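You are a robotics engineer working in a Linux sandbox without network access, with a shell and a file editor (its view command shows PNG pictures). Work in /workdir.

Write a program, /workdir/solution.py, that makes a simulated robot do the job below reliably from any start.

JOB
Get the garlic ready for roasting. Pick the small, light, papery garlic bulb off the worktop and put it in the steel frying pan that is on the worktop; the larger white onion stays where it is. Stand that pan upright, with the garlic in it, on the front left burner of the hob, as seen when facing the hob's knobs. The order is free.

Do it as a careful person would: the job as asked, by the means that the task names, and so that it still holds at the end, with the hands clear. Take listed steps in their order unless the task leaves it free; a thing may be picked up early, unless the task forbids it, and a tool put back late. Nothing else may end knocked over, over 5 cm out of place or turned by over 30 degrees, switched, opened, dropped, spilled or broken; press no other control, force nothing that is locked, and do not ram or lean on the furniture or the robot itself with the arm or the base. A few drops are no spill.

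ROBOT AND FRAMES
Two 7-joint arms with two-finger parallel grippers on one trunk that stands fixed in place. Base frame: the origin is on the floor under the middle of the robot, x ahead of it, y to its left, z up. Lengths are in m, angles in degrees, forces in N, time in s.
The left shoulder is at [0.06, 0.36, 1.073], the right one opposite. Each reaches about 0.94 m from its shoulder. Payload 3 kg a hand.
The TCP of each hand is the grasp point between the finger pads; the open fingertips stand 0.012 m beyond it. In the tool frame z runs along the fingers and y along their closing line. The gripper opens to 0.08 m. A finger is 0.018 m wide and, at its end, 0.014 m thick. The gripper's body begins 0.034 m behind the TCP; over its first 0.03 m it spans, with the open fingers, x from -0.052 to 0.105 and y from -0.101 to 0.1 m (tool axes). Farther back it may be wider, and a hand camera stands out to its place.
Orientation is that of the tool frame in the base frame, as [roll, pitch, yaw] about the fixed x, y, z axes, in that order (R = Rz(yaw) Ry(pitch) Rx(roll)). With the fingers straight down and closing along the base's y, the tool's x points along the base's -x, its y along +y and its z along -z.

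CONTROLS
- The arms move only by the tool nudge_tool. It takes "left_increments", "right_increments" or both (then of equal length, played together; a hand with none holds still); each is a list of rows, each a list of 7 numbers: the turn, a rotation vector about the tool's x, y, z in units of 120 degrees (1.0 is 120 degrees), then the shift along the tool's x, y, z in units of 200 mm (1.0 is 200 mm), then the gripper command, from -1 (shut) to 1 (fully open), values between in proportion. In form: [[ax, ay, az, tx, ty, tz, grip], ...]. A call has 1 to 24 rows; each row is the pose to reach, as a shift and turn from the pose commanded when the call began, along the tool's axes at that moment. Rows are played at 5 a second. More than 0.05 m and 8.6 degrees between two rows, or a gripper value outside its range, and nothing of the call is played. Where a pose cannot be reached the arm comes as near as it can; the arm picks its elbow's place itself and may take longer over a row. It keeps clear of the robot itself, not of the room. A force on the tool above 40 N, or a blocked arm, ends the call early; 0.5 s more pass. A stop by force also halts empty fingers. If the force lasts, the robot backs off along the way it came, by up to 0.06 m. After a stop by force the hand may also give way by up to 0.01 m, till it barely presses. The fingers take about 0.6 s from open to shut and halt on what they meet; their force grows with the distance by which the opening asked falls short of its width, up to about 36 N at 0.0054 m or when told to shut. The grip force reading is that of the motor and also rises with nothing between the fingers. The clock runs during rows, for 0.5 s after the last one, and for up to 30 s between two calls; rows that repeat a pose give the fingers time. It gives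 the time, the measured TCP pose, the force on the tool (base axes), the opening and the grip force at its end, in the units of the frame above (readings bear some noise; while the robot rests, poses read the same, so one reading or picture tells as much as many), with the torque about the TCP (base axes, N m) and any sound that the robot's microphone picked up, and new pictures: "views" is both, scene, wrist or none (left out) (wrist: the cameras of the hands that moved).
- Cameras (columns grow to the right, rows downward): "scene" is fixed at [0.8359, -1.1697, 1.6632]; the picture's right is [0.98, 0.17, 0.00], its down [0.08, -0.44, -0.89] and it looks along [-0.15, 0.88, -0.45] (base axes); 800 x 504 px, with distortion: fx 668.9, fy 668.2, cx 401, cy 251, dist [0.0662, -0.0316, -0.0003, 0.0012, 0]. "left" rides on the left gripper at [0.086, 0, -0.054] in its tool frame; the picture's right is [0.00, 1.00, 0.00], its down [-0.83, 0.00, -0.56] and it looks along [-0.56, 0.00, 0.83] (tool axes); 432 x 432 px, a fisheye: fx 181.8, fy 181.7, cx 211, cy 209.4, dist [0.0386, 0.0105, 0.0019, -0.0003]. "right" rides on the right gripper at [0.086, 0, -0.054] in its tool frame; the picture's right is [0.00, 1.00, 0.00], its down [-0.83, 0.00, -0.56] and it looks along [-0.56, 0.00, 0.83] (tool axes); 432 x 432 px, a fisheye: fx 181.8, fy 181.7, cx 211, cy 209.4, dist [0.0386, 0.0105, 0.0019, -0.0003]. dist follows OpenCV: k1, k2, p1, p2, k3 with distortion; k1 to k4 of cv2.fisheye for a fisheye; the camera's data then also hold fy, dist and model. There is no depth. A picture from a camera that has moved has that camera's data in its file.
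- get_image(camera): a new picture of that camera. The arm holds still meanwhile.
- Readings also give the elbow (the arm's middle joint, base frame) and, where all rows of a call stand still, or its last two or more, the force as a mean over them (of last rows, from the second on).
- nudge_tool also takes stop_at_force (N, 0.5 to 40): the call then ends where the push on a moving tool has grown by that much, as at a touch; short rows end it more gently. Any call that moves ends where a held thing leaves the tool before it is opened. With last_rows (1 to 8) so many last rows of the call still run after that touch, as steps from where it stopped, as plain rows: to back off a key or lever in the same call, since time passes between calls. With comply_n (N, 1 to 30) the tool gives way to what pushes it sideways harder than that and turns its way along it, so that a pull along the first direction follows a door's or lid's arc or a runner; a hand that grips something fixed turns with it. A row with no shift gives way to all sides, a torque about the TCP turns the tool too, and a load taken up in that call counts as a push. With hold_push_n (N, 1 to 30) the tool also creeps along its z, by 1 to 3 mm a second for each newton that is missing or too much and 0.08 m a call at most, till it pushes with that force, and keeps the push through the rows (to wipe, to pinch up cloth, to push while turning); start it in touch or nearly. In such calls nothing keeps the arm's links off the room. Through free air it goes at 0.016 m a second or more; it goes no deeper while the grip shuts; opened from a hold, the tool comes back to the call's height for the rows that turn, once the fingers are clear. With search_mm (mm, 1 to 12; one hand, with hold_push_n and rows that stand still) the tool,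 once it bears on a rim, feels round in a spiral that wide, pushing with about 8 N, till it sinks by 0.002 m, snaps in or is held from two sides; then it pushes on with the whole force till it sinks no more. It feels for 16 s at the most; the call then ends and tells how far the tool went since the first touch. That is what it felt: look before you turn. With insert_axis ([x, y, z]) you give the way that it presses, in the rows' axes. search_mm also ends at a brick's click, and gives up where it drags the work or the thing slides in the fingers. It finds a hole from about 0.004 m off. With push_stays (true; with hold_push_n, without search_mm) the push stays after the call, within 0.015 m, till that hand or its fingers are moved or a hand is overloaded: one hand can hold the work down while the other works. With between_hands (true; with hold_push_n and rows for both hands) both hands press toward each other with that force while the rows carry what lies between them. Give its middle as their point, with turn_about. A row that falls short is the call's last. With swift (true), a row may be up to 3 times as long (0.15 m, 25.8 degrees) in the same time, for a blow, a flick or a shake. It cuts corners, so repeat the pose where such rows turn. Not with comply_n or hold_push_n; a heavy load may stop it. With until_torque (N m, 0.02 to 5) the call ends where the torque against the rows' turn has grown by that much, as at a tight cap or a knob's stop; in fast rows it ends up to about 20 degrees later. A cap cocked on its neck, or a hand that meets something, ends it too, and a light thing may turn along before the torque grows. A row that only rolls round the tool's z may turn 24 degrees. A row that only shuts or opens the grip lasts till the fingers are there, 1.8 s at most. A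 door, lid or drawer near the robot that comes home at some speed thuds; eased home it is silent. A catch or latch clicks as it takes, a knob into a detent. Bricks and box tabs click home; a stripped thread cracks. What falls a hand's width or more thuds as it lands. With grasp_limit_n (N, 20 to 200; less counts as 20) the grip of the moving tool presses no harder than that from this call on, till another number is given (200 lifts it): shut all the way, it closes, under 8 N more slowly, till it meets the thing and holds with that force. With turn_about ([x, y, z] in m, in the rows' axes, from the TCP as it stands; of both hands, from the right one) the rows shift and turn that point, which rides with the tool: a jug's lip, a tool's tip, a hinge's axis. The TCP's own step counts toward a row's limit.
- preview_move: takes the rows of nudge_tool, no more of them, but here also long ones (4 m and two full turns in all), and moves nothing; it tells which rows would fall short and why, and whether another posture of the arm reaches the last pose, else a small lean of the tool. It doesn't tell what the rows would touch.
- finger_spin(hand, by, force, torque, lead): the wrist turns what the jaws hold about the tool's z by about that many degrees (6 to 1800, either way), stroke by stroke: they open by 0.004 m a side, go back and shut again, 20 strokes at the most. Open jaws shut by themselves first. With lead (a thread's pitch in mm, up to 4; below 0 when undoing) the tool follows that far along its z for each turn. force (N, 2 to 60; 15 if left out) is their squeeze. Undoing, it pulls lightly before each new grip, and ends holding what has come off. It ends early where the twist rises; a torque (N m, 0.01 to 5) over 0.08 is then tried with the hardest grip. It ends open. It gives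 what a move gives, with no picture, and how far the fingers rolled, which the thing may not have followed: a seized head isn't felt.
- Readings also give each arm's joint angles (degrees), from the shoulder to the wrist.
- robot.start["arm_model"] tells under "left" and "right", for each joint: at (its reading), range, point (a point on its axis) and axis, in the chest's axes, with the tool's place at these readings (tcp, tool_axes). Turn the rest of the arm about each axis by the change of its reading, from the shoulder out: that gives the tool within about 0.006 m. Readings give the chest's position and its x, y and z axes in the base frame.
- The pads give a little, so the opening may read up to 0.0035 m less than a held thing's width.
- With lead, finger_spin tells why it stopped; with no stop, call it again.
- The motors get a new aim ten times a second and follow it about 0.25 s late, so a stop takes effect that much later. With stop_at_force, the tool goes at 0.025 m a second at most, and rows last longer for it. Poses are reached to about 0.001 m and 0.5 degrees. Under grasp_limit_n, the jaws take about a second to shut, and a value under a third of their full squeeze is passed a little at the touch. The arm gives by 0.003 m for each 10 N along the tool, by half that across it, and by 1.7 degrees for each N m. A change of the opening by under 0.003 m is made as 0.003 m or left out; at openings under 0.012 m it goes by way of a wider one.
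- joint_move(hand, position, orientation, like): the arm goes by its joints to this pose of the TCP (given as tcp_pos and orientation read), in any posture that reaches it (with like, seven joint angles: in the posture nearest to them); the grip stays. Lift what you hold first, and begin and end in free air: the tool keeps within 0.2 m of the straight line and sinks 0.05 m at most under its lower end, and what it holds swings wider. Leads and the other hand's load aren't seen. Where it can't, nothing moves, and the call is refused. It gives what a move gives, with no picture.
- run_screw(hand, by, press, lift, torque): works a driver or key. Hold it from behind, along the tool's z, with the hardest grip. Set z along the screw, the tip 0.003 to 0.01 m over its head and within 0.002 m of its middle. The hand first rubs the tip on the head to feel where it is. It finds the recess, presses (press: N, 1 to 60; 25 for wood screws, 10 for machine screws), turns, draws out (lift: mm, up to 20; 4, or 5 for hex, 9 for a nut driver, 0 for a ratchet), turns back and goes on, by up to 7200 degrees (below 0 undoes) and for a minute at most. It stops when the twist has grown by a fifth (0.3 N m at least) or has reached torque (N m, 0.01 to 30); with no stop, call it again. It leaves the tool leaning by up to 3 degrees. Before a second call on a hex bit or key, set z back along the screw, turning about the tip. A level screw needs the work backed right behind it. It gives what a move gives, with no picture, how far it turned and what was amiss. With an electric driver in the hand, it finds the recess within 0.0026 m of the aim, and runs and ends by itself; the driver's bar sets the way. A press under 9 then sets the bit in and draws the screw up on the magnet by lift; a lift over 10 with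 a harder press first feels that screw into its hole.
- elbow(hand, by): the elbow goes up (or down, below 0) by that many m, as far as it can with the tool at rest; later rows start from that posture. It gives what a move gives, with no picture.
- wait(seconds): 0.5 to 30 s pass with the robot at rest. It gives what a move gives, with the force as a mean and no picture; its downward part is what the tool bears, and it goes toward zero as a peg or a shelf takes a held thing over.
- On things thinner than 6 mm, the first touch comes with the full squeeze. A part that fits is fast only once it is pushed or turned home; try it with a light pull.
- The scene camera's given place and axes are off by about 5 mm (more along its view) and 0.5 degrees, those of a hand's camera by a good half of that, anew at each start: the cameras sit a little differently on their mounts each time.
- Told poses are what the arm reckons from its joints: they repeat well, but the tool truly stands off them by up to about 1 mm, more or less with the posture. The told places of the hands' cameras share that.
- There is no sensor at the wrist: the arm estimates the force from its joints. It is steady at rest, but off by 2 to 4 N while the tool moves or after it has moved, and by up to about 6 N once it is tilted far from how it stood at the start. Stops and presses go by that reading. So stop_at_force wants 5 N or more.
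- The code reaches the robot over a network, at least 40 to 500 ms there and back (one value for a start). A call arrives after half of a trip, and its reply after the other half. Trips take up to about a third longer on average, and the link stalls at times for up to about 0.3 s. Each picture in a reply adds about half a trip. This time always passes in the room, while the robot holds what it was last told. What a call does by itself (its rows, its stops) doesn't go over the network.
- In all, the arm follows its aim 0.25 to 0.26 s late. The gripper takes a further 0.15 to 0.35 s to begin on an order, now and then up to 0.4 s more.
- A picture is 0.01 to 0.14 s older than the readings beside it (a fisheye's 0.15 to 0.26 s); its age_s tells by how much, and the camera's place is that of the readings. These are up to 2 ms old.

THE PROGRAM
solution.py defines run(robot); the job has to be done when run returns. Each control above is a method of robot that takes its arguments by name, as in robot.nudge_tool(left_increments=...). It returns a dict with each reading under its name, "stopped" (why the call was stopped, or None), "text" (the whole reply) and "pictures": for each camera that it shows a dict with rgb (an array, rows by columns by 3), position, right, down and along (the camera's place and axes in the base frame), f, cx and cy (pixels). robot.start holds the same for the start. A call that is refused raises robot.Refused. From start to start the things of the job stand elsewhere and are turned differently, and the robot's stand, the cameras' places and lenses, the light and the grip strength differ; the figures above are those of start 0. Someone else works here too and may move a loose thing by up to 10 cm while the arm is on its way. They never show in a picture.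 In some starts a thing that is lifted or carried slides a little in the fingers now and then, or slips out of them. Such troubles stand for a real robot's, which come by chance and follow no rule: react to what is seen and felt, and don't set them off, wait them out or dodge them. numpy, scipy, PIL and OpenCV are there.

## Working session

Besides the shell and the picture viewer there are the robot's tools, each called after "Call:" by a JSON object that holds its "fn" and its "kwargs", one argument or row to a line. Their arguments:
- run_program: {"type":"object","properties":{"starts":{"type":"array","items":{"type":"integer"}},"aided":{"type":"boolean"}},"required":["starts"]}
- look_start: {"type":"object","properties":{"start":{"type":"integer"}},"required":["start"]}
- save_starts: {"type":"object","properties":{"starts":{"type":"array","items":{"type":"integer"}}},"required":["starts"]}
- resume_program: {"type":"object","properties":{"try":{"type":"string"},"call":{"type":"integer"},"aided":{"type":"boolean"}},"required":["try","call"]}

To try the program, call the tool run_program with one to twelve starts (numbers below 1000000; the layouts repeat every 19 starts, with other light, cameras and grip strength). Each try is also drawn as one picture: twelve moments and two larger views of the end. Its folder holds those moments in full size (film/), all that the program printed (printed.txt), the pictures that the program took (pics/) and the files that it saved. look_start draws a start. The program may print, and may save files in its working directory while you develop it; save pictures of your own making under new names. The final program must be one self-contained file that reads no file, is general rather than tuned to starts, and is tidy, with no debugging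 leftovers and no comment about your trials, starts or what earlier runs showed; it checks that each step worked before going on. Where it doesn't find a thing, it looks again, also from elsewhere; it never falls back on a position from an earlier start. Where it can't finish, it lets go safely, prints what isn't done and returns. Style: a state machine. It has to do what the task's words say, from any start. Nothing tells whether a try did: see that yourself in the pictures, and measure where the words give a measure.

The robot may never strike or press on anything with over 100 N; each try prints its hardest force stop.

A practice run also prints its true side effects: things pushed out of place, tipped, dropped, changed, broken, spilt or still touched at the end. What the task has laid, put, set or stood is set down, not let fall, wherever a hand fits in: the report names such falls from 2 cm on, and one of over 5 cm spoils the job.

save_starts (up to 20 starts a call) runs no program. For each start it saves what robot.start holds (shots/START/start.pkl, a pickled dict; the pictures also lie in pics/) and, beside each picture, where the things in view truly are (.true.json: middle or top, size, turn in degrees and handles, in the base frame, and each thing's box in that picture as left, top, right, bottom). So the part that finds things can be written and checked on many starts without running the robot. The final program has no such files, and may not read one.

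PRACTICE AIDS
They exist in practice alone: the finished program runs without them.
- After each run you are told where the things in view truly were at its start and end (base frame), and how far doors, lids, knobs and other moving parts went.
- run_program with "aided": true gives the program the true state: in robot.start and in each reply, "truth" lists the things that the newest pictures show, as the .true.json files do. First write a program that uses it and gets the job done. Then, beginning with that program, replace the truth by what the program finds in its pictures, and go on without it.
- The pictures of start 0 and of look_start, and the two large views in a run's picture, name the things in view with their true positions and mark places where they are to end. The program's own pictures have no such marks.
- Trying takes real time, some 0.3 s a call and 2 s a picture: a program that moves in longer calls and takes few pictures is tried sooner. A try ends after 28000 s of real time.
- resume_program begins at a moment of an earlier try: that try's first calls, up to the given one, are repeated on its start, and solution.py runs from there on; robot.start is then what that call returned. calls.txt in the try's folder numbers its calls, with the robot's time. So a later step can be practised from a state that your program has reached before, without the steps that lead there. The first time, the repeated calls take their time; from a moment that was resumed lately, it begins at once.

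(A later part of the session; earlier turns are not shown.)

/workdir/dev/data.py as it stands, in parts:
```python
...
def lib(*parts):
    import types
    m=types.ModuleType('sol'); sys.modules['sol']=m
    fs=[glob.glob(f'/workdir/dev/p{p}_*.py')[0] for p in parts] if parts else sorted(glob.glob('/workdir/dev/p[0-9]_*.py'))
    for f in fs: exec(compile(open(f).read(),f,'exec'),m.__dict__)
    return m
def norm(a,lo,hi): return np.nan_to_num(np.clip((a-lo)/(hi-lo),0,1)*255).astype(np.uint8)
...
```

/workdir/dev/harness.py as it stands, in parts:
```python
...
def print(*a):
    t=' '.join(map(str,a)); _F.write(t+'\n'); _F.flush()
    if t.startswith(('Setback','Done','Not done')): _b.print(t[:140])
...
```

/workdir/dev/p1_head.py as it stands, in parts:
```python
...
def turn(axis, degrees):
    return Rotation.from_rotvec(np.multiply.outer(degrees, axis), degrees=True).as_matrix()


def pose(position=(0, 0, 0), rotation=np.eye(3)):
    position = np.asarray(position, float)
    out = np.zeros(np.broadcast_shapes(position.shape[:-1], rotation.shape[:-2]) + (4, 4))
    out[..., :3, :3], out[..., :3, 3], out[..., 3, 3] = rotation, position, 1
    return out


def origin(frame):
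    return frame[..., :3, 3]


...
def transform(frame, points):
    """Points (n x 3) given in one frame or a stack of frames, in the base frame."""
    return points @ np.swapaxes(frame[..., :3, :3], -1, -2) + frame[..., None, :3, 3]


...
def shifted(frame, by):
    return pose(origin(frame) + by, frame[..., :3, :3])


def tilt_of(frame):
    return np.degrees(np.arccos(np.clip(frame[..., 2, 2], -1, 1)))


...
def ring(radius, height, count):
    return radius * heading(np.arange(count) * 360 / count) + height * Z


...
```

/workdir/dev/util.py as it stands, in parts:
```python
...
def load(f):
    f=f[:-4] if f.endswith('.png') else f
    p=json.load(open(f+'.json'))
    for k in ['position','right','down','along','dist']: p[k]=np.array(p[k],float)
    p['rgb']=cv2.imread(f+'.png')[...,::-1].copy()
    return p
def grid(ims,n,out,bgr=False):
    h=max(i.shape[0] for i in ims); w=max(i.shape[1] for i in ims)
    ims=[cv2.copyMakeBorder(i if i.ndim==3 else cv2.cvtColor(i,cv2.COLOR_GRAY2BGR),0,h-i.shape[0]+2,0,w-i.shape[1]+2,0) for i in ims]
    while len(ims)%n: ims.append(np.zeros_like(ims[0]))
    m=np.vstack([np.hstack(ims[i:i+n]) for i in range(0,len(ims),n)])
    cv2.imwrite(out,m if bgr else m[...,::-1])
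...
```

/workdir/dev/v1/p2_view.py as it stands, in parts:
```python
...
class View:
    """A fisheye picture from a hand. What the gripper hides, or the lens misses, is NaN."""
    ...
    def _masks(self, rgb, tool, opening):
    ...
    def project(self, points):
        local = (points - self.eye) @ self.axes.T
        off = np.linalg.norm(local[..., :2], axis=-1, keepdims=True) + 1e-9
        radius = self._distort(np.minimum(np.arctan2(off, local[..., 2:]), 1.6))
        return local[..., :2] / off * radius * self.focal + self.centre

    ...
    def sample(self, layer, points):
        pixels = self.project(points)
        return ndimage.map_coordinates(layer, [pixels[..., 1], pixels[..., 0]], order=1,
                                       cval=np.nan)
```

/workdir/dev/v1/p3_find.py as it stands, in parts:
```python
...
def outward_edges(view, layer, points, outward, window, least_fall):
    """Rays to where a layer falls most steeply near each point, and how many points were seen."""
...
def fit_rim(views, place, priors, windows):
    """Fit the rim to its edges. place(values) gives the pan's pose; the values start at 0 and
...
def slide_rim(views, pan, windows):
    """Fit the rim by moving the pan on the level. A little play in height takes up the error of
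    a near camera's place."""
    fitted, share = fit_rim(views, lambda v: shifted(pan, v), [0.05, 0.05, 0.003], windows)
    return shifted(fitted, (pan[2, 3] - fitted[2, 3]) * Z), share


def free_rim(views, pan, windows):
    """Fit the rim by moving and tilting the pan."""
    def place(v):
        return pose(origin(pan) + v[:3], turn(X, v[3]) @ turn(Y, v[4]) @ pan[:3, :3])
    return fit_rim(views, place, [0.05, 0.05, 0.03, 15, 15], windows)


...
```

Call:
{"fn": "run_program", "kwargs": {
  "starts": [200,201,202,203,204,205,206,207,208,209],
  "aided": false
}}

```text
start 200: the program ran to its end; ended at 101 s after 51 calls; force stops 0; side effects: none; picture: runs/016_start200/film.png
truly, at the start (base frame, m): garlic middle [0.69, 0.197, 0.959], turned 86.0 degrees; steel frying pan middle [0.654, 0.004, 0.996], turned 180.0 degrees; front left burner top [0.775, -0.26, 0.99], turned 180.0 degrees; front left burner knob middle [0.63, -0.31, 0.96], turned to 0.0 degrees (shut 0.0, open 160.0); back left burner knob middle [0.63, -0.395, 0.96], turned to 0.0 degrees (shut 0.0, open 160.0); middle burner knob middle [0.63, -0.48, 0.96], turned to 0.0 degrees (shut 0.0, open 160.0); front right burner knob middle [0.63, -0.565, 0.96], turned to 0.0 degrees (shut 0.0, open 160.0); left hob grate middle [0.867, -0.263, 0.97], turned -90.0 degrees
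truly, at the end (base frame, m): garlic middle [0.756, -0.258, 1.016], turned 39.0 degrees; steel frying pan middle [0.692, -0.261, 1.045], turned -179.0 degrees; front left burner top [0.775, -0.26, 0.99], turned 180.0 degrees; back left burner knob middle [0.63, -0.395, 0.96], turned to 0.0 degrees (shut 0.0, open 160.0); middle burner knob middle [0.63, -0.48, 0.96], turned to 0.0 degrees (shut 0.0, open 160.0); front left burner knob middle [0.63, -0.31, 0.96], turned to 0.0 degrees (shut 0.0, open 160.0); front right burner knob middle [0.63, -0.565, 0.96], turned to 0.0 degrees (shut 0.0, open 160.0); onion middle [0.74, 0.454, 0.97], turned 180.0 degrees; back right burner knob middle [0.63, -0.65, 0.96], turned to 0.0 degrees (shut 0.0, open 160.0)
truly, parts that move: front left burner knob turns from 0 (shut) to 160 (open) degrees: 0 at the start, 0 to 0 on the way, 0 at the end; back left burner knob turns from 0 (shut) to 160 (open) degrees: 0 at the start, 0 to 0 on the way, 0 at the end; middle burner knob turns from 0 (shut) to 160 (open) degrees: 0 at the start, 0 to 0 on the way, 0 at the end; front right burner knob turns from 0 (shut) to 160 (open) degrees: 0 at the start, 0 to 0 on the way, 0 at the end; oven temperature knob turns from 0 (shut) to 210 (open) degrees: 0 at the start, 0 to 0 on the way, 0 at the end; back right burner knob turns from 0 (shut) to 160 (open) degrees: 0 at the start, 0 to 0 on the way, 0 at the end; oven timer knob turns from 0 (shut) to 240 (open) degrees: 0 at the start, 0 to 0 on the way, 0 at the end
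Done: the pan stands on the front left burner with the garlic in it.

start 201: the program ran to its end; ended at 143 s after 69 calls; force stops 0; side effects: none; picture: runs/016_start201/film.png
truly, at the start (base frame, m): garlic middle [0.744, 0.252, 0.959], turned 66.0 degrees; steel frying pan middle [0.704, -0.003, 0.996], turned 180.0 degrees; front left burner top [0.825, -0.26, 0.99], turned -180.0 degrees; front left burner knob middle [0.68, -0.31, 0.96], turned to 0.0 degrees (shut 0.0, open 160.0)
truly, at the end (base frame, m): garlic middle [0.829, -0.258, 1.016], turned 79.0 degrees; steel frying pan middle [0.756, -0.257, 1.045], turned -179.0 degrees; front left burner top [0.825, -0.26, 0.99], turned 180.0 degrees; back left burner knob middle [0.68, -0.395, 0.96], turned to 0.0 degrees (shut 0.0, open 160.0); middle burner knob middle [0.68, -0.48, 0.96], turned to 0.0 degrees (shut 0.0, open 160.0); front left burner knob middle [0.68, -0.31, 0.96], turned to 0.0 degrees (shut 0.0, open 160.0); front right burner knob middle [0.68, -0.565, 0.96], turned to 0.0 degrees (shut 0.0, open 160.0); back right burner knob middle [0.68, -0.65, 0.96], turned to 0.0 degrees (shut 0.0, open 160.0); onion middle [0.79, 0.447, 0.97], turned -180.0 degrees
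truly, parts that move: front left burner knob turns from 0 (shut) to 160 (open) degrees: 0 at the start, 0 to 0 on the way, 0 at the end; back left burner knob turns from 0 (shut) to 160 (open) degrees: 0 at the start, 0 to 0 on the way, 0 at the end; middle burner knob turns from 0 (shut) to 160 (open) degrees: 0 at the start, 0 to 0 on the way, 0 at the end; front right burner knob turns from 0 (shut) to 160 (open) degrees: 0 at the start, 0 to 0 on the way, 0 at the end; oven temperature knob turns from 0 (shut) to 210 (open) degrees: 0 at the start, 0 to 0 on the way, 0 at the end; back right burner knob turns from 0 (shut) to 160 (open) degrees: 0 at the start, 0 to 0 on the way, 0 at the end; oven timer knob turns from 0 (shut) to 240 (open) degrees: 0 at the start, 0 to 0 on the way, 0 at the end
Done: the pan stands on the front left burner with the garlic in it.

start 202: the program ran to its end; ended at 132 s after 63 calls; force stops 0; side effects: none; picture: runs/016_start202/film.png
truly, at the start (base frame, m): garlic middle [0.739, 0.117, 0.959], turned 149.0 degrees; steel frying pan middle [0.704, -0.133, 0.996], turned 180.0 degrees; front left burner top [0.825, -0.36, 0.99], turned 180.0 degrees; front left burner knob middle [0.68, -0.41, 0.96], turned to 0.0 degrees (shut 0.0, open 160.0); back left burner knob middle [0.68, -0.495, 0.96], turned to 0.0 degrees (shut 0.0, open 160.0); onion middle [0.79, 0.317, 0.97], turned 180.0 degrees; middle burner knob middle [0.68, -0.58, 0.96], turned to 0.0 degrees (shut 0.0, open 160.0)
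truly, at the end (base frame, m): garlic middle [0.815, -0.365, 1.017], turned 151.0 degrees; steel frying pan middle [0.752, -0.357, 1.045], turned 180.0 degrees; front left burner top [0.825, -0.36, 0.99], turned 180.0 degrees; front left burner knob middle [0.68, -0.41, 0.96], turned to 0.0 degrees (shut 0.0, open 160.0); back left burner knob middle [0.68, -0.495, 0.96], turned to 0.0 degrees (shut 0.0, open 160.0); middle burner knob middle [0.68, -0.58, 0.96], turned to 0.0 degrees (shut 0.0, open 160.0); front right burner knob middle [0.68, -0.665, 0.96], turned to 0.0 degrees (shut 0.0, open 160.0)
truly, parts that move: front left burner knob turns from 0 (shut) to 160 (open) degrees: 0 at the start, 0 to 0 on the way, 0 at the end; back left burner knob turns from 0 (shut) to 160 (open) degrees: 0 at the start, 0 to 0 on the way, 0 at the end; middle burner knob turns from 0 (shut) to 160 (open) degrees: 0 at the start, 0 to 0 on the way, 0 at the end; front right burner knob turns from 0 (shut) to 160 (open) degrees: 0 at the start, 0 to 0 on the way, 0 at the end; oven temperature knob turns from 0 (shut) to 210 (open) degrees: 0 at the start, 0 to 0 on the way, 0 at the end; oven timer knob turns from 0 (shut) to 240 (open) degrees: 0 at the start, 0 to 0 on the way, 0 at the end; back right burner knob turns from 0 (shut) to 160 (open) degrees: 0 at the start, 0 to 0 on the way, 0 at the end
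Setback in APPROACH_PAN: the pan is not where it was
Done: the pan stands on the front left burner with the garlic in it.

start 203: the program ran to its end; ended at 170 s after 83 calls; force stops 0; side effects: none; picture: runs/016_start203/film.png
truly, at the start (base frame, m): garlic middle [0.67, 0.137, 0.959], turned -140.0 degrees; steel frying pan middle [0.687, -0.094, 0.996], turned -21.0 degrees; front left burner top [0.775, -0.36, 0.99], turned 180.0 degrees; front left burner knob middle [0.63, -0.41, 0.96], turned to 0.0 degrees (shut 0.0, open 160.0); back left burner knob middle [0.63, -0.495, 0.96], turned to 0.0 degrees (shut 0.0, open 160.0)
truly, at the end (base frame, m): garlic middle [0.773, -0.362, 1.016], turned 176.0 degrees; steel frying pan middle [0.776, -0.438, 1.045], turned -91.0 degrees; front left burner top [0.776, -0.364, 0.99], turned -179.0 degrees; front left burner knob middle [0.63, -0.41, 0.96], turned to 0.0 degrees (shut 0.0, open 160.0); back left burner knob middle [0.63, -0.495, 0.96], turned to 0.0 degrees (shut 0.0, open 160.0); middle burner knob middle [0.63, -0.58, 0.96], turned to 0.0 degrees (shut 0.0, open 160.0); onion middle [0.74, 0.359, 0.97], turned 180.0 degrees; front right burner knob middle [0.63, -0.665, 0.96], turned to 0.0 degrees (shut 0.0, open 160.0)
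truly, parts that move: front left burner knob turns from 0 (shut) to 160 (open) degrees: 0 at the start, 0 to 0 on the way, 0 at the end; back left burner knob turns from 0 (shut) to 160 (open) degrees: 0 at the start, 0 to 0 on the way, 0 at the end; middle burner knob turns from 0 (shut) to 160 (open) degrees: 0 at the start, 0 to 0 on the way, 0 at the end; front right burner knob turns from 0 (shut) to 160 (open) degrees: 0 at the start, 0 to 0 on the way, 0 at the end; back right burner knob turns from 0 (shut) to 160 (open) degrees: 0 at the start, 0 to 0 on the way, 0 at the end; oven temperature knob turns from 0 (shut) to 210 (open) degrees: 0 at the start, 0 to 0 on the way, 0 at the end
Setback in CARRY_PAN: stopped in row 7 (right hand): the held thing left the tool; the commanded pose is now the measured one
Done: the pan stands on the front left burner with the garlic in it.

start 204: the program ran to its end; ended at 237 s after 111 calls; force stops 0; side effects: none; picture: runs/016_start204/film.png
truly, at the start (base frame, m): garlic middle [0.781, 0.448, 0.959], turned 38.0 degrees; steel frying pan middle [0.738, 0.095, 0.996], turned -107.0 degrees; front left burner top [0.875, -0.31, 0.99], turned -180.0 degrees
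truly, at the end (base frame, m): garlic middle [0.861, -0.307, 1.016], turned 163.0 degrees; steel frying pan middle [0.785, -0.309, 1.045], turned -179.0 degrees; front left burner top [0.875, -0.31, 0.99], turned 180.0 degrees; back left burner knob middle [0.73, -0.445, 0.96], turned to 0.0 degrees (shut 0.0, open 160.0); front left burner knob middle [0.73, -0.36, 0.96], turned to 0.0 degrees (shut 0.0, open 160.0); middle burner knob middle [0.73, -0.53, 0.96], turned to 0.0 degrees (shut 0.0, open 160.0); front right burner knob middle [0.73, -0.615, 0.96], turned to 0.0 degrees (shut 0.0, open 160.0)
truly, parts that move: front left burner knob turns from 0 (shut) to 160 (open) degrees: 0 at the start, 0 to 0 on the way, 0 at the end; back left burner knob turns from 0 (shut) to 160 (open) degrees: 0 at the start, 0 to 0 on the way, 0 at the end; middle burner knob turns from 0 (shut) to 160 (open) degrees: 0 at the start, 0 to 0 on the way, 0 at the end; front right burner knob turns from 0 (shut) to 160 (open) degrees: 0 at the start, 0 to 0 on the way, 0 at the end; oven temperature knob turns from 0 (shut) to 210 (open) degrees: 0 at the start, 0 to 0 on the way, 0 at the end; back right burner knob turns from 0 (shut) to 160 (open) degrees: 0 at the start, 0 to 0 on the way, 0 at the end; oven timer knob turns from 0 (shut) to 240 (open) degrees: 0 at the start, 0 to 0 on the way, 0 at the end; blender rotor turns from 0 (shut) to 360 (open) degrees: -0 at the start, -0 to -0 on the way, -0 at the end
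Setback in CARRY_PAN: stopped in row 8 (left hand): the held thing left the tool; the commanded pose is now the measured one
Setback in CARRY_PAN: the pan has left the fingers
Done: the pan stands on the front left burner with the garlic in it.

start 205: the program ran to its end; ended at 106 s after 51 calls; force stops 0; side effects: none; picture: runs/016_start205/film.png
truly, at the start (base frame, m): garlic middle [0.753, 0.113, 0.959], turned 28.0 degrees; steel frying pan middle [0.704, -0.035, 0.996], turned 180.0 degrees; front left burner top [0.825, -0.31, 0.99], turned -180.0 degrees; front left burner knob middle [0.68, -0.36, 0.96], turned to 0.0 degrees (shut 0.0, open 160.0); back left burner knob middle [0.68, -0.445, 0.96], turned to 0.0 degrees (shut 0.0, open 160.0); middle burner knob middle [0.68, -0.53, 0.96], turned to 0.0 degrees (shut 0.0, open 160.0)
truly, at the end (base frame, m): garlic middle [0.828, -0.316, 1.016], turned 41.0 degrees; steel frying pan middle [0.756, -0.31, 1.045], turned -180.0 degrees; front left burner top [0.825, -0.31, 0.99], turned 180.0 degrees; back left burner knob middle [0.68, -0.445, 0.96], turned to 0.0 degrees (shut 0.0, open 160.0); front left burner knob middle [0.68, -0.36, 0.96], turned to 0.0 degrees (shut 0.0, open 160.0); middle burner knob middle [0.68, -0.53, 0.96], turned to 0.0 degrees (shut 0.0, open 160.0); front right burner knob middle [0.68, -0.615, 0.96], turned to 0.0 degrees (shut 0.0, open 160.0); onion middle [0.79, 0.415, 0.97], turned -180.0 degrees
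truly, parts that move: front left burner knob turns from 0 (shut) to 160 (open) degrees: 0 at the start, 0 to 0 on the way, 0 at the end; back left burner knob turns from 0 (shut) to 160 (open) degrees: 0 at the start, 0 to 0 on the way, 0 at the end; middle burner knob turns from 0 (shut) to 160 (open) degrees: 0 at the start, 0 to 0 on the way, 0 at the end; front right burner knob turns from 0 (shut) to 160 (open) degrees: 0 at the start, 0 to 0 on the way, 0 at the end; oven temperature knob turns from 0 (shut) to 210 (open) degrees: 0 at the start, 0 to 0 on the way, 0 at the end; back right burner knob turns from 0 (shut) to 160 (open) degrees: 0 at the start, 0 to 0 on the way, 0 at the end; oven timer knob turns from 0 (shut) to 240 (open) degrees: 0 at the start, 0 to 0 on the way, 0 at the end
Done: the pan stands on the front left burner with the garlic in it.

start 206: the program ran to its end; ended at 160 s after 72 calls; force stops 0; side effects: none; picture: runs/016_start206/film.png
truly, at the start (base frame, m): garlic middle [0.746, 0.425, 0.959], turned -83.0 degrees; steel frying pan middle [0.704, 0.102, 0.996], turned 180.0 degrees; front left burner top [0.825, -0.31, 0.99], turned -180.0 degrees; front left burner knob middle [0.68, -0.36, 0.96], turned to 0.0 degrees (shut 0.0, open 160.0)
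truly, at the end (base frame, m): garlic middle [0.82, -0.315, 1.016], turned -175.0 degrees; steel frying pan middle [0.744, -0.31, 1.045], turned -180.0 degrees; front left burner top [0.825, -0.31, 0.99], turned -180.0 degrees; back left burner knob middle [0.68, -0.445, 0.96], turned to 0.0 degrees (shut 0.0, open 160.0); front left burner knob middle [0.68, -0.36, 0.96], turned to 0.0 degrees (shut 0.0, open 160.0); middle burner knob middle [0.68, -0.53, 0.96], turned to 0.0 degrees (shut 0.0, open 160.0); front right burner knob middle [0.68, -0.615, 0.96], turned to 0.0 degrees (shut 0.0, open 160.0)
truly, parts that move: front left burner knob turns from 0 (shut) to 160 (open) degrees: 0 at the start, 0 to 0 on the way, 0 at the end; back left burner knob turns from 0 (shut) to 160 (open) degrees: 0 at the start, 0 to 0 on the way, 0 at the end; middle burner knob turns from 0 (shut) to 160 (open) degrees: 0 at the start, 0 to 0 on the way, 0 at the end; front right burner knob turns from 0 (shut) to 160 (open) degrees: 0 at the start, 0 to 0 on the way, 0 at the end; oven temperature knob turns from 0 (shut) to 210 (open) degrees: 0 at the start, 0 to 0 on the way, 0 at the end; oven timer knob turns from 0 (shut) to 240 (open) degrees: 0 at the start, 0 to 0 on the way, 0 at the end; back right burner knob turns from 0 (shut) to 160 (open) degrees: 0 at the start, 0 to 0 on the way, 0 at the end; blender rotor turns from 0 (shut) to 360 (open) degrees: -0 at the start, -0 to -0 on the way, -0 at the end
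Done: the pan stands on the front left burner with the garlic in it.

start 207: the program ran to its end; ended at 184 s after 91 calls; force stops 0; side effects: none; picture: runs/016_start207/film.png
truly, at the start (base frame, m): garlic middle [0.734, 0.318, 0.959], turned 83.0 degrees; steel frying pan middle [0.724, 0.023, 0.996], turned -113.0 degrees; front left burner top [0.825, -0.31, 0.99], turned 180.0 degrees; front left burner knob middle [0.68, -0.36, 0.96], turned to 0.0 degrees (shut 0.0, open 160.0); back left burner knob middle [0.68, -0.445, 0.96], turned to 0.0 degrees (shut 0.0, open 160.0)
truly, at the end (base frame, m): garlic middle [0.823, -0.317, 1.016], turned 0.0 degrees; steel frying pan middle [0.749, -0.313, 1.045], turned 179.0 degrees; front left burner top [0.825, -0.31, 0.99], turned 180.0 degrees; back left burner knob middle [0.68, -0.445, 0.96], turned to 0.0 degrees (shut 0.0, open 160.0); front left burner knob middle [0.68, -0.36, 0.96], turned to 0.0 degrees (shut 0.0, open 160.0); middle burner knob middle [0.68, -0.53, 0.96], turned to 0.0 degrees (shut 0.0, open 160.0); front right burner knob middle [0.68, -0.615, 0.96], turned to 0.0 degrees (shut 0.0, open 160.0)
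truly, parts that move: front left burner knob turns from 0 (shut) to 160 (open) degrees: 0 at the start, 0 to 0 on the way, 0 at the end; back left burner knob turns from 0 (shut) to 160 (open) degrees: 0 at the start, 0 to 0 on the way, 0 at the end; middle burner knob turns from 0 (shut) to 160 (open) degrees: 0 at the start, 0 to 0 on the way, 0 at the end; front right burner knob turns from 0 (shut) to 160 (open) degrees: 0 at the start, 0 to 0 on the way, 0 at the end; oven temperature knob turns from 0 (shut) to 210 (open) degrees: 0 at the start, 0 to 0 on the way, 0 at the end; back right burner knob turns from 0 (shut) to 160 (open) degrees: 0 at the start, 0 to 0 on the way, 0 at the end; oven timer knob turns from 0 (shut) to 240 (open) degrees: 0 at the start, 0 to 0 on the way, 0 at the end; blender rotor turns from 0 (shut) to 360 (open) degrees: -0 at the start, -0 to -0 on the way, -0 at the end
Setback in CARRY_PAN: stopped in row 7 (left hand): the held thing left the tool; the commanded pose is now the measured one
Done: the pan stands on the front left burner with the garlic in it.

start 208: the program ran to its end; ended at 826 s after 311 calls; force stops 0; side effects: none; picture: runs/016_start208/film.png
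truly, at the start (base frame, m): garlic middle [0.731, 0.216, 0.959], turned 1.0 degrees; steel frying pan middle [0.704, 0.012, 0.996], turned 180.0 degrees; front left burner top [0.825, -0.26, 0.99], turned 180.0 degrees; front left burner knob middle [0.68, -0.31, 0.96], turned to 0.0 degrees (shut 0.0, open 160.0)
truly, at the end (base frame, m): garlic middle [0.715, 0.239, 0.959], turned -9.0 degrees; steel frying pan middle [0.747, -0.263, 1.045], turned -180.0 degrees; front left burner top [0.825, -0.26, 0.99], turned 180.0 degrees; back left burner knob middle [0.68, -0.395, 0.96], turned to 0.0 degrees (shut 0.0, open 160.0); middle burner knob middle [0.68, -0.48, 0.96], turned to 0.0 degrees (shut 0.0, open 160.0); front left burner knob middle [0.68, -0.31, 0.96], turned to 0.0 degrees (shut 0.0, open 160.0); front right burner knob middle [0.68, -0.565, 0.96], turned to 0.0 degrees (shut 0.0, open 160.0); back right burner knob middle [0.68, -0.65, 0.96], turned to 0.0 degrees (shut 0.0, open 160.0); onion middle [0.79, 0.462, 0.97], turned 180.0 degrees
truly, parts that move: front left burner knob turns from 0 (shut) to 160 (open) degrees: 0 at the start, 0 to 0 on the way, 0 at the end; back left burner knob turns from 0 (shut) to 160 (open) degrees: 0 at the start, 0 to 0 on the way, 0 at the end; middle burner knob turns from 0 (shut) to 160 (open) degrees: 0 at the start, 0 to 0 on the way, 0 at the end; front right burner knob turns from 0 (shut) to 160 (open) degrees: 0 at the start, 0 to 0 on the way, 0 at the end; oven temperature knob turns from 0 (shut) to 210 (open) degrees: 0 at the start, 0 to 0 on the way, 0 at the end; oven timer knob turns from 0 (shut) to 240 (open) degrees: 0 at the start, 0 to 0 on the way, 0 at the end; back right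 burner knob turns from 0 (shut) to 160 (open) degrees: 0 at the start, 0 to 0 on the way, 0 at the end
Setback in CARRY_GARLIC: the pan is not where it was
Setback in CARRY_GARLIC: the pan is not where it was
Setback in CARRY_GARLIC: the pan is not where it was
Setback in CARRY_GARLIC: the pan is not where it was
Setback in CARRY_GARLIC: the pan is not where it was
Setback in CARRY_GARLIC: the pan is not where it was
Setback in CARRY_GARLIC: the pan is not where it was
Setback in CARRY_GARLIC: the pan is not where it was
Setback in CARRY_GARLIC: the pan is not where it was
Setback in CARRY_GARLIC: the pan is not where it was
Setback in CARRY_GARLIC: the pan is not where it was
Not done: the garlic is not seen in the pan.

start 209: the program ran to its end; ended at 152 s after 72 calls; force stops 0; side effects: none; picture: runs/016_start209/film.png
truly, at the start (base frame, m): garlic middle [0.693, 0.426, 0.959], turned 142.0 degrees; steel frying pan middle [0.685, 0.066, 0.996], turned -134.0 degrees; front left burner top [0.775, -0.36, 0.99], turned -180.0 degrees; onion middle [0.74, 0.517, 0.97], turned -180.0 degrees
truly, at the end (base frame, m): garlic middle [0.771, -0.355, 1.016], turned 73.0 degrees; steel frying pan middle [0.696, -0.357, 1.045], turned 179.0 degrees; front left burner top [0.775, -0.36, 0.99], turned -180.0 degrees; front left burner knob middle [0.63, -0.41, 0.96], turned to 0.0 degrees (shut 0.0, open 160.0); back left burner knob middle [0.63, -0.495, 0.96], turned to 0.0 degrees (shut 0.0, open 160.0); middle burner knob middle [0.63, -0.58, 0.96], turned to 0.0 degrees (shut 0.0, open 160.0); onion middle [0.74, 0.517, 0.97], turned -180.0 degrees; front right burner knob middle [0.63, -0.665, 0.96], turned to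 0.0 degrees (shut 0.0, open 160.0)
truly, parts that move: front left burner knob turns from 0 (shut) to 160 (open) degrees: 0 at the start, 0 to 0 on the way, 0 at the end; back left burner knob turns from 0 (shut) to 160 (open) degrees: 0 at the start, 0 to 0 on the way, 0 at the end; middle burner knob turns from 0 (shut) to 160 (open) degrees: 0 at the start, 0 to 0 on the way, 0 at the end; front right burner knob turns from 0 (shut) to 160 (open) degrees: 0 at the start, 0 to 0 on the way, 0 at the end; back right burner knob turns from 0 (shut) to 160 (open) degrees: 0 at the start, 0 to 0 on the way, 0 at the end; blender rotor turns from 0 (shut) to 360 (open) degrees: -0 at the start, -0 to -0 on the way, -0 at the end
Done: the pan stands on the front left burner with the garlic in it.
```

```bash
cd /workdir/runs/016_start208; ls; ls pics | head -40; sed -n 1,80p calls.txt | cut -c1-160
```

```text
calls.txt
film
film.png
pics
printed.txt
solution.py
000_left.json
000_left.png
000_right.json
000_right.png
000_scene.json
000_scene.png
003_left.json
003_left.png
004_right.json
004_right.png
011_right.json
011_right.png
016_right.json
016_right.png
018_right.json
018_right.png
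021_right.json
021_right.png
023_right.json
023_right.png
034_left.json
034_left.png
035_right.json
035_right.png
043_right.json
043_right.png
046_right.json
046_right.png
054_right.json
054_right.png
055_left.json
055_left.png
070_left.json
070_left.png
071_right.json
071_right.png
079_right.json
079_right.png
081_right.json
081_right.png
1 2.0 s nudge_tool
2 3.9 s nudge_tool
3 4.0 s get_image
4 4.2 s get_image
5 8.6 s nudge_tool
6 8.8 s preview_move
7 13.0 s nudge_tool
8 17.2 s nudge_tool
9 17.4 s get_image
10 19.1 s nudge_tool
11 23.9 s nudge_tool
12 25.6 s nudge_tool
13 25.7 s get_image
14 28.2 s nudge_tool
15 28.3 s get_image
16 31.5 s nudge_tool
17 31.6 s get_image
18 35.0 s nudge_tool
19 35.3 s get_image
20 36.9 s nudge_tool
21 40.1 s nudge_tool
22 41.8 s nudge_tool
23 43.4 s nudge_tool
24 47.9 s nudge_tool
25 52.3 s nudge_tool
26 55.2 s nudge_tool
27 55.3 s get_image
28 55.6 s get_image
29 60.8 s nudge_tool
30 60.9 s preview_move
31 62.5 s nudge_tool
32 67.4 s nudge_tool
33 72.2 s nudge_tool
34 72.3 s get_image
35 76.3 s nudge_tool
36 76.4 s get_image
37 79.0 s nudge_tool
38 81.7 s nudge_tool
39 82.0 s preview_move
40 86.8 s nudge_tool
41 91.7 s nudge_tool
42 91.8 s get_image
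43 92.0 s get_image
44 97.2 s nudge_tool
45 102.1 s nudge_tool
46 106.5 s nudge_tool
47 109.1 s nudge_tool
48 110.8 s nudge_tool
49 112.5 s nudge_tool
50 117.3 s nudge_tool
51 122.2 s nudge_tool
52 125.0 s nudge_tool
53 125.1 s get_image
54 125.4 s get_image
55 130.3 s nudge_tool
56 130.5 s preview_move
57 132.2 s nudge_tool
58 137.0 s nudge_tool
59 141.9 s nudge_tool
60 142.0 s get_image
61 146.0 s nudge_tool
62 146.1 s get_image
63 148.8 s nudge_tool
64 151.7 s nudge_tool
65 151.9 s preview_move
66 156.8 s nudge_tool
67 161.7 s nudge_tool
68 161.8 s get_image
69 162.1 s get_image
70 167.3 s nudge_tool
71 172.2 s nudge_tool
72 176.6 s nudge_tool
73 179.2 s nudge_tool
74 180.9 s nudge_tool
75 182.6 s nudge_tool
76 187.4 s nudge_tool
77 192.2 s nudge_tool
78 195.1 s nudge_tool
79 195.2 s get_image
80 195.5 s get_image
```

View /workdir/runs/016_start208/film.png

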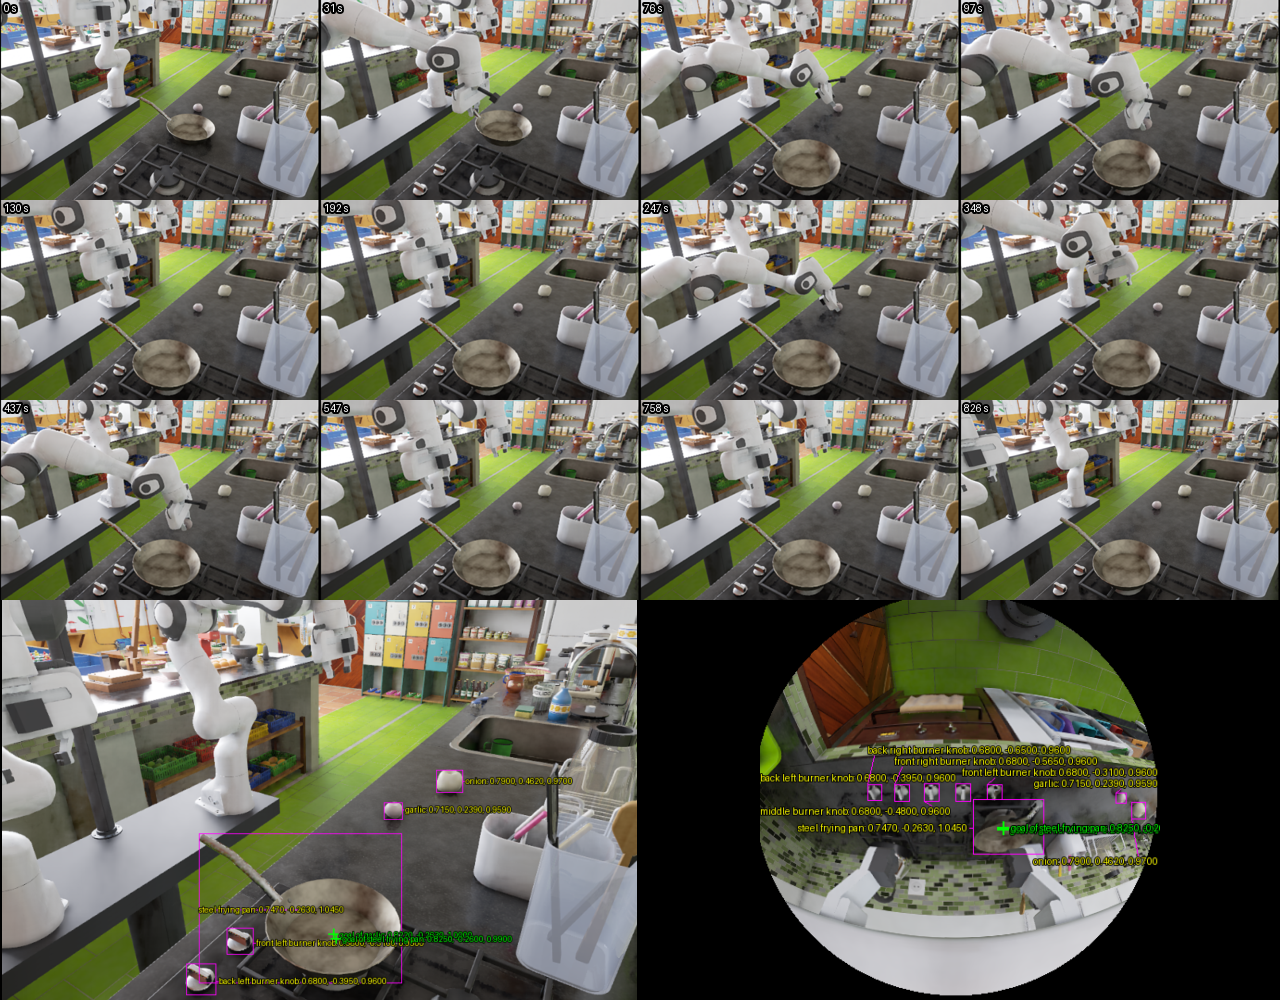

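```bash
cd /workdir/runs/016_start208/pics; python3 -c "
from PIL import Image
a=[Image.open(f).resize((648,648)) for f in ('054_right.png','055_left.png')]
o=Image.new('RGB',(1296,648)); o.paste(a[0],(0,0)); o.paste(a[1],(648,0)); o.save('/tmp/v.png')"; cat 054_right.json; cat /workdir/dev/util.py | head -80; cat /workdir/dev/data.py | head -60
```

```text
{"position": [0.8973, -0.2774, 1.1295], "right": [-0.1427, -0.9897, -0.0022], "down": [-0.9024, 0.1292, 0.411], "along": [-0.4066, 0.0605, -0.9116], "f": 181.8, "cx": 211.0, "cy": 209.4, "fy": 181.7, "dist": [0.0386, 0.0105, 0.0019, -0.0003], "model": "fisheye", "age_s": 0.204}import json, cv2, numpy as np, glob, pickle
def load(f):
    f=f[:-4] if f.endswith('.png') else f
    p=json.load(open(f+'.json'))
    for k in ['position','right','down','along','dist']: p[k]=np.array(p[k],float)
    p['rgb']=cv2.imread(f+'.png')[...,::-1].copy()
    return p
def grid(ims,n,out,bgr=False):
    h=max(i.shape[0] for i in ims); w=max(i.shape[1] for i in ims)
    ims=[cv2.copyMakeBorder(i if i.ndim==3 else cv2.cvtColor(i,cv2.COLOR_GRAY2BGR),0,h-i.shape[0]+2,0,w-i.shape[1]+2,0) for i in ims]
    while len(ims)%n: ims.append(np.zeros_like(ims[0]))
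    m=np.vstack([np.hstack(ims[i:i+n]) for i in range(0,len(ims),n)])
    cv2.imwrite(out,m if bgr else m[...,::-1])
def truth(s):
    th={}
    for c in ['scene','left','right']:
        for t in json.load(open(f'/workdir/shots/{s%19}/pics/000_{c}.true.json'))['things']: th[t['name']]=t
    return th
import sys; sys.path.insert(0,'/workdir/dev')
from util import *
import os, re
from scipy.spatial.transform import Rotation
def P4(p,o):
    T=np.eye(4); T[:3,:3]=Rotation.from_euler('xyz',o,degrees=True).as_matrix(); T[:3,3]=p; return T
def pan_truth(t):
    a=np.radians(t['yaw']); u=np.array([np.cos(a),np.sin(a),0]); c=np.array(t['centre'])-0.075*u; c[2]=t['foot_top_z'][0]; return c,t['yaw']
def gather():
    out=[]
    for d in sorted(glob.glob('/workdir/runs/006_start*')):
        s=int(d.split('start')[-1]); log=json.load(open(glob.glob(d+'/**/log.json',recursive=True)[0]))
        pics=[load(f) for f in sorted(glob.glob(d+'/pics/*.png')) if 'scene' not in f]
        for e in log:
            pic=min(pics,key=lambda p:np.linalg.norm(p['position']-e['position']))
            out.append(dict(start=s,tag=e['tag'],hand=e['hand'],pic=pic,tool=P4(e['tcp'],e['ori']),width=e['width'],truth=truth(s)))
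    return out
def starts(rng=range(19)):
    out=[]
    for s in rng:
        d=pickle.load(open(f'/workdir/shots/{s}/start.pkl','rb'))
        for h in('left','right'):
            out.append(dict(start=s,tag='start',hand=h,pic=d['pictures'][h],tool=P4(d[h+'_tcp_pos'],d[h+'_orientation']),width=d[h+'_width'],truth=truth(s)))
    return out
def lib(*parts):
    import types
    m=types.ModuleType('sol'); sys.modules['sol']=m
    fs=[glob.glob(f'/workdir/dev/p{p}_*.py')[0] for p in parts] if parts else sorted(glob.glob('/workdir/dev/p[0-9]_*.py'))
    for f in fs: exec(compile(open(f).read(),f,'exec'),m.__dict__)
    return m
def norm(a,lo,hi): return np.nan_to_num(np.clip((a-lo)/(hi-lo),0,1)*255).astype(np.uint8)
def shots(run):
    """pictures of a harness run with tool pose"""
    d=glob.glob('/workdir/runs/'+run)[-1]; log=json.load(open(d+'/log.json'))
    fs=[f for f in sorted(glob.glob(d+'/pics/*.png')) if 'scene' not in f and not os.path.basename(f).startswith('000')]
    out=[]
    for e,f in zip(log,fs):
        assert e['hand'] in f
        out.append(dict(e,file=f,tool=P4(e['tcp'],e['ori']),T={t['name']:t for t in e.get('truth') or []}))
    return out
def view(S,e): return S.View(load(e['file']),e['tool'],e['width'])
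```

View /tmp/v.png

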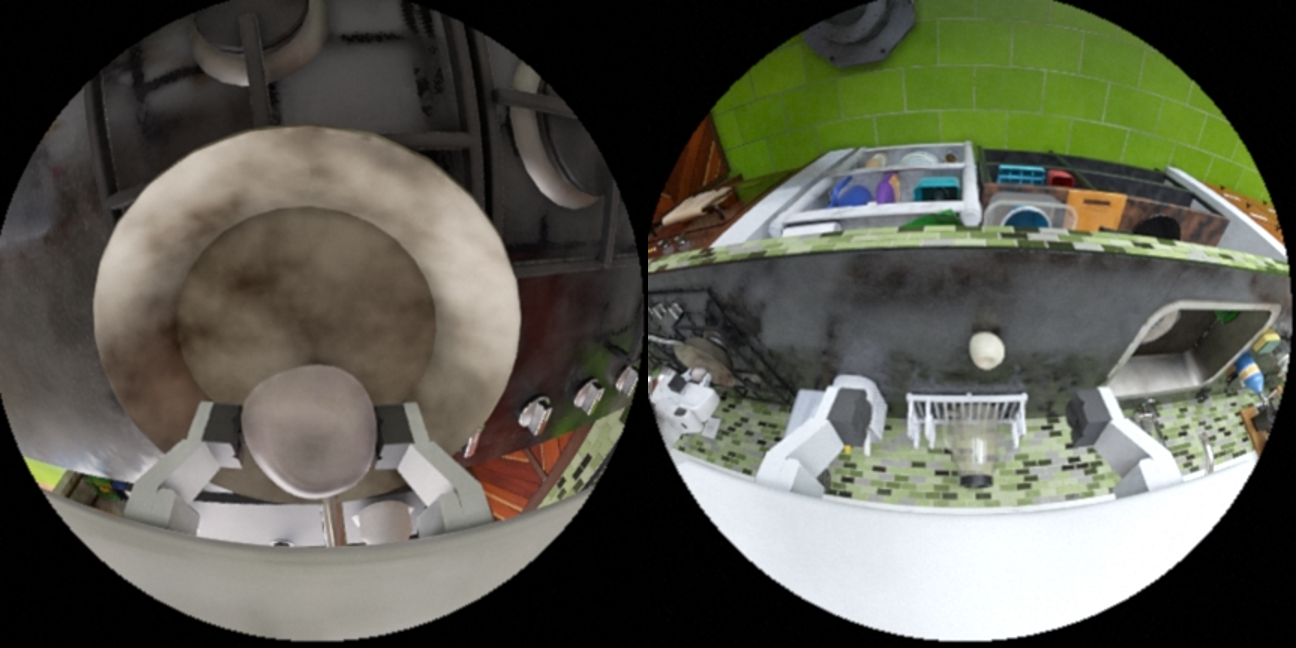

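```bash
cd /workdir/dev; cat > t_208.py <<'EOF'
from data import *
S=lib()
CAM=np.array([[0,1,0],[-0.83,0,-0.56],[-0.56,0,0.83]]); CAM=CAM/np.linalg.norm(CAM,axis=1,keepdims=True)
def tool_of(p):
    A=np.array([p['right'],p['down'],p['along']]); R=(np.linalg.inv(CAM)@A).T
    u,_,vt=np.linalg.svd(R); R=u@vt
    T=np.eye(4); T[:3,:3]=R; T[:3,3]=p['position']-R@np.array([0.086,0,-0.054]); return T
if __name__=='__main__':
    p=load('/workdir/runs/016_start208/pics/054_right.png'); T=tool_of(p); v=S.View(p,T,0.045)
    pan=S.pose([0.822,-0.263,0.99],S.turn(S.Z,180))
    print(S.slide_rim([v],pan,S.CLOSE_WINDOWS))
    rgb=cv2.GaussianBlur(p['rgb'].astype(np.float32),(0,0),0.8)
    lit,body,f=v._masks(rgb,T,0.045); print('white',np.median(rgb[lit&body],axis=0))
    grid([norm(v.light,-2,0.5),norm(v.yellow,-0.2,0.5),norm(v.pink,-0.2,0.3),norm(v.brown,0,0.25),norm(v.steel,-0.4,0.15)],3,'/tmp/v.png')
    rim=S.transform(pan,S.ring(0.09,0.036,24))
    for n in('light','yellow','pink','brown','steel'): print(n,np.round(v.sample(getattr(v,n),rim),2))
    rim=S.transform(pan,S.ring(0.108,0.042,24))
    for n in('light','yellow','pink','brown','steel'): print(n,np.round(v.sample(getattr(v,n),rim),2))
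EOF
python3 t_208.py
```

```text
(array([[-1.00000000e+00, -1.22464680e-16,  0.00000000e+00,
         8.27059938e-01],
       [ 1.22464680e-16, -1.00000000e+00,  0.00000000e+00,
        -2.60058130e-01],
       [ 0.00000000e+00,  0.00000000e+00,  1.00000000e+00,
         9.90000000e-01],
       [ 0.00000000e+00,  0.00000000e+00,  0.00000000e+00,
         1.00000000e+00]]), np.float64(0.4142857142857143))
white [155.56223 153.31534 144.28006]
light [-0.21 -0.13   nan   nan -0.4  -0.28  0.12  0.26  0.27  0.18  0.03 -0.02
 -0.03  0.06  0.01  0.07 -0.27 -0.71 -0.72 -0.6    nan   nan   nan -0.23]
yellow [0.02 0.01  nan  nan 0.14 0.1  0.05 0.02 0.02 0.04 0.08 0.09 0.08 0.07
 0.08 0.05 0.08 0.19 0.22 0.2   nan  nan  nan 0.03]
pink [ 0.05  0.04   nan   nan -0.02  0.01  0.01  0.01  0.02  0.01  0.01  0.01
  0.01  0.01  0.01  0.02  0.02  0.04  0.05  0.03   nan   nan   nan  0.04]
brown [0.02 0.01  nan  nan 0.14 0.1  0.05 0.02 0.02 0.04 0.08 0.09 0.08 0.07
 0.08 0.05 0.08 0.19 0.22 0.2   nan  nan  nan 0.03]
steel [-0.1  -0.11   nan   nan  0.02 -0.02 -0.07 -0.1  -0.1  -0.08 -0.04 -0.03
 -0.04 -0.05 -0.04 -0.07 -0.04  0.05  0.08  0.08   nan   nan   nan -0.09]
light [-0.36   nan   nan   nan -0.29 -0.93 -1.46 -1.51 -1.49 -1.13 -1.06 -0.75
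 -1.22 -1.36 -1.1  -0.15  0.07 -0.47 -0.71 -0.59   nan   nan   nan -0.45]
yellow [ 0.08   nan   nan   nan  0.16  0.18  0.24  0.3  -0.    0.01  0.03 -0.04
  0.01  0.05  0.02  0.02  0.05  0.12  0.19  0.18   nan   nan   nan  0.08]
pink [ 0.06   nan   nan   nan -0.06  0.09  0.2   0.23  0.06  0.03  0.03  0.04
  0.02  0.06  0.03  0.02  0.01  0.02  0.03  0.03   nan   nan   nan  0.02]
brown [0.08  nan  nan  nan 0.16 0.05 0.   0.   0.   0.01 0.03 0.   0.01 0.04
 0.02 0.02 0.05 0.12 0.19 0.18  nan  nan  nan 0.08]
steel [-0.04   nan   nan   nan  0.04 -0.14 -0.29 -0.3  -0.3  -0.21 -0.18 -0.15
 -0.23 -0.23 -0.2  -0.1  -0.07  0.    0.05  0.06   nan   nan   nan -0.04]
```

View /tmp/v.png

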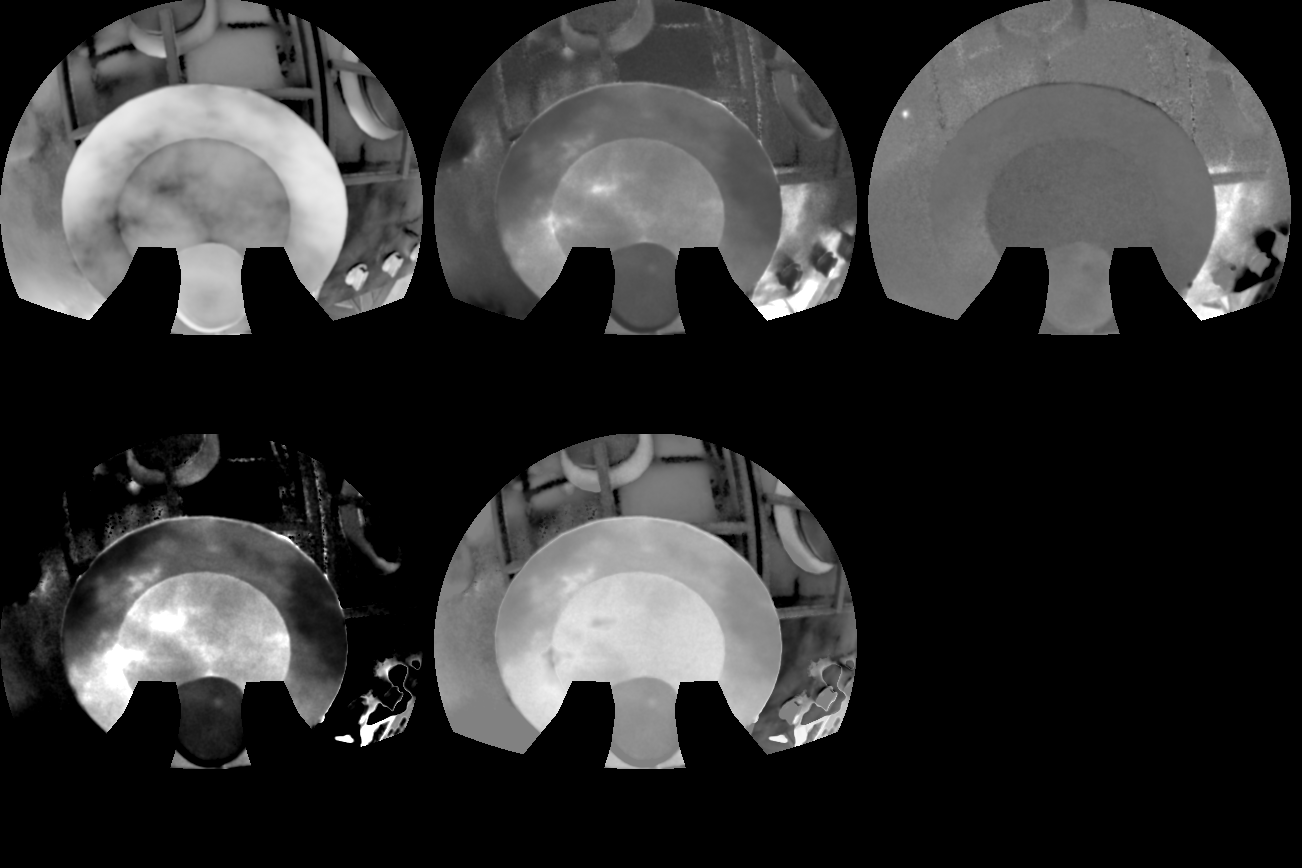

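```bash
cd /workdir/dev; cat > t_208b.py <<'EOF'
from t_208 import *
ims=[]
for f in ['054_right']:
    p=load('/workdir/runs/016_start208/pics/'+f); T=tool_of(p); v=S.View(p,T,0.045)
    pan=S.pose([0.822,-0.263,0.99],S.turn(S.Z,180))
    for name,fn in (('slide',lambda:S.fit_rim([v],lambda q:S.shifted(pan,q),[0.05,0.05,0.003],S.CLOSE_WINDOWS)),('free',lambda:S.free_rim([v],pan,S.CLOSE_WINDOWS)),('z',lambda:S.fit_rim([v],lambda q:S.shifted(pan,q),[0.05,0.05,0.01],S.CLOSE_WINDOWS))):
        fit,share=fn(); print(name,np.round(S.origin(fit),4),S.tilt_of(fit),share)
        im=cv2.resize(p['rgb'],None,fx=1.5,fy=1.5); sp=S.ring(1,0,90)
        rim=S.transform(fit,S.RIM_RADIUS*sp+S.RIM_HEIGHT*S.Z)
        e,n=S.outward_edges(v,v.steel,rim,sp@fit[:3,:3].T,0.006,0.05); print(len(e),n)
        for q in v.project(rim): cv2.circle(im,tuple(int(x) for x in q*1.5),1,(0,255,0),-1)
        for q in v.project(v.eye+e): cv2.circle(im,tuple(int(x) for x in q*1.5),2,(255,0,0),-1)
        ims.append(im)
grid(ims[:2],2,'/tmp/v.png')
EOF
python3 t_208b.py
```

```text
slide [ 0.8271 -0.2601  0.9934] 0.0 0.4142857142857143
41 70
free [ 0.8242 -0.2597  1.0005] 0.9402739222660046 0.9491525423728814
56 58
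z [ 0.8242 -0.2603  1.0003] 0.0 0.9661016949152542
56 58
```

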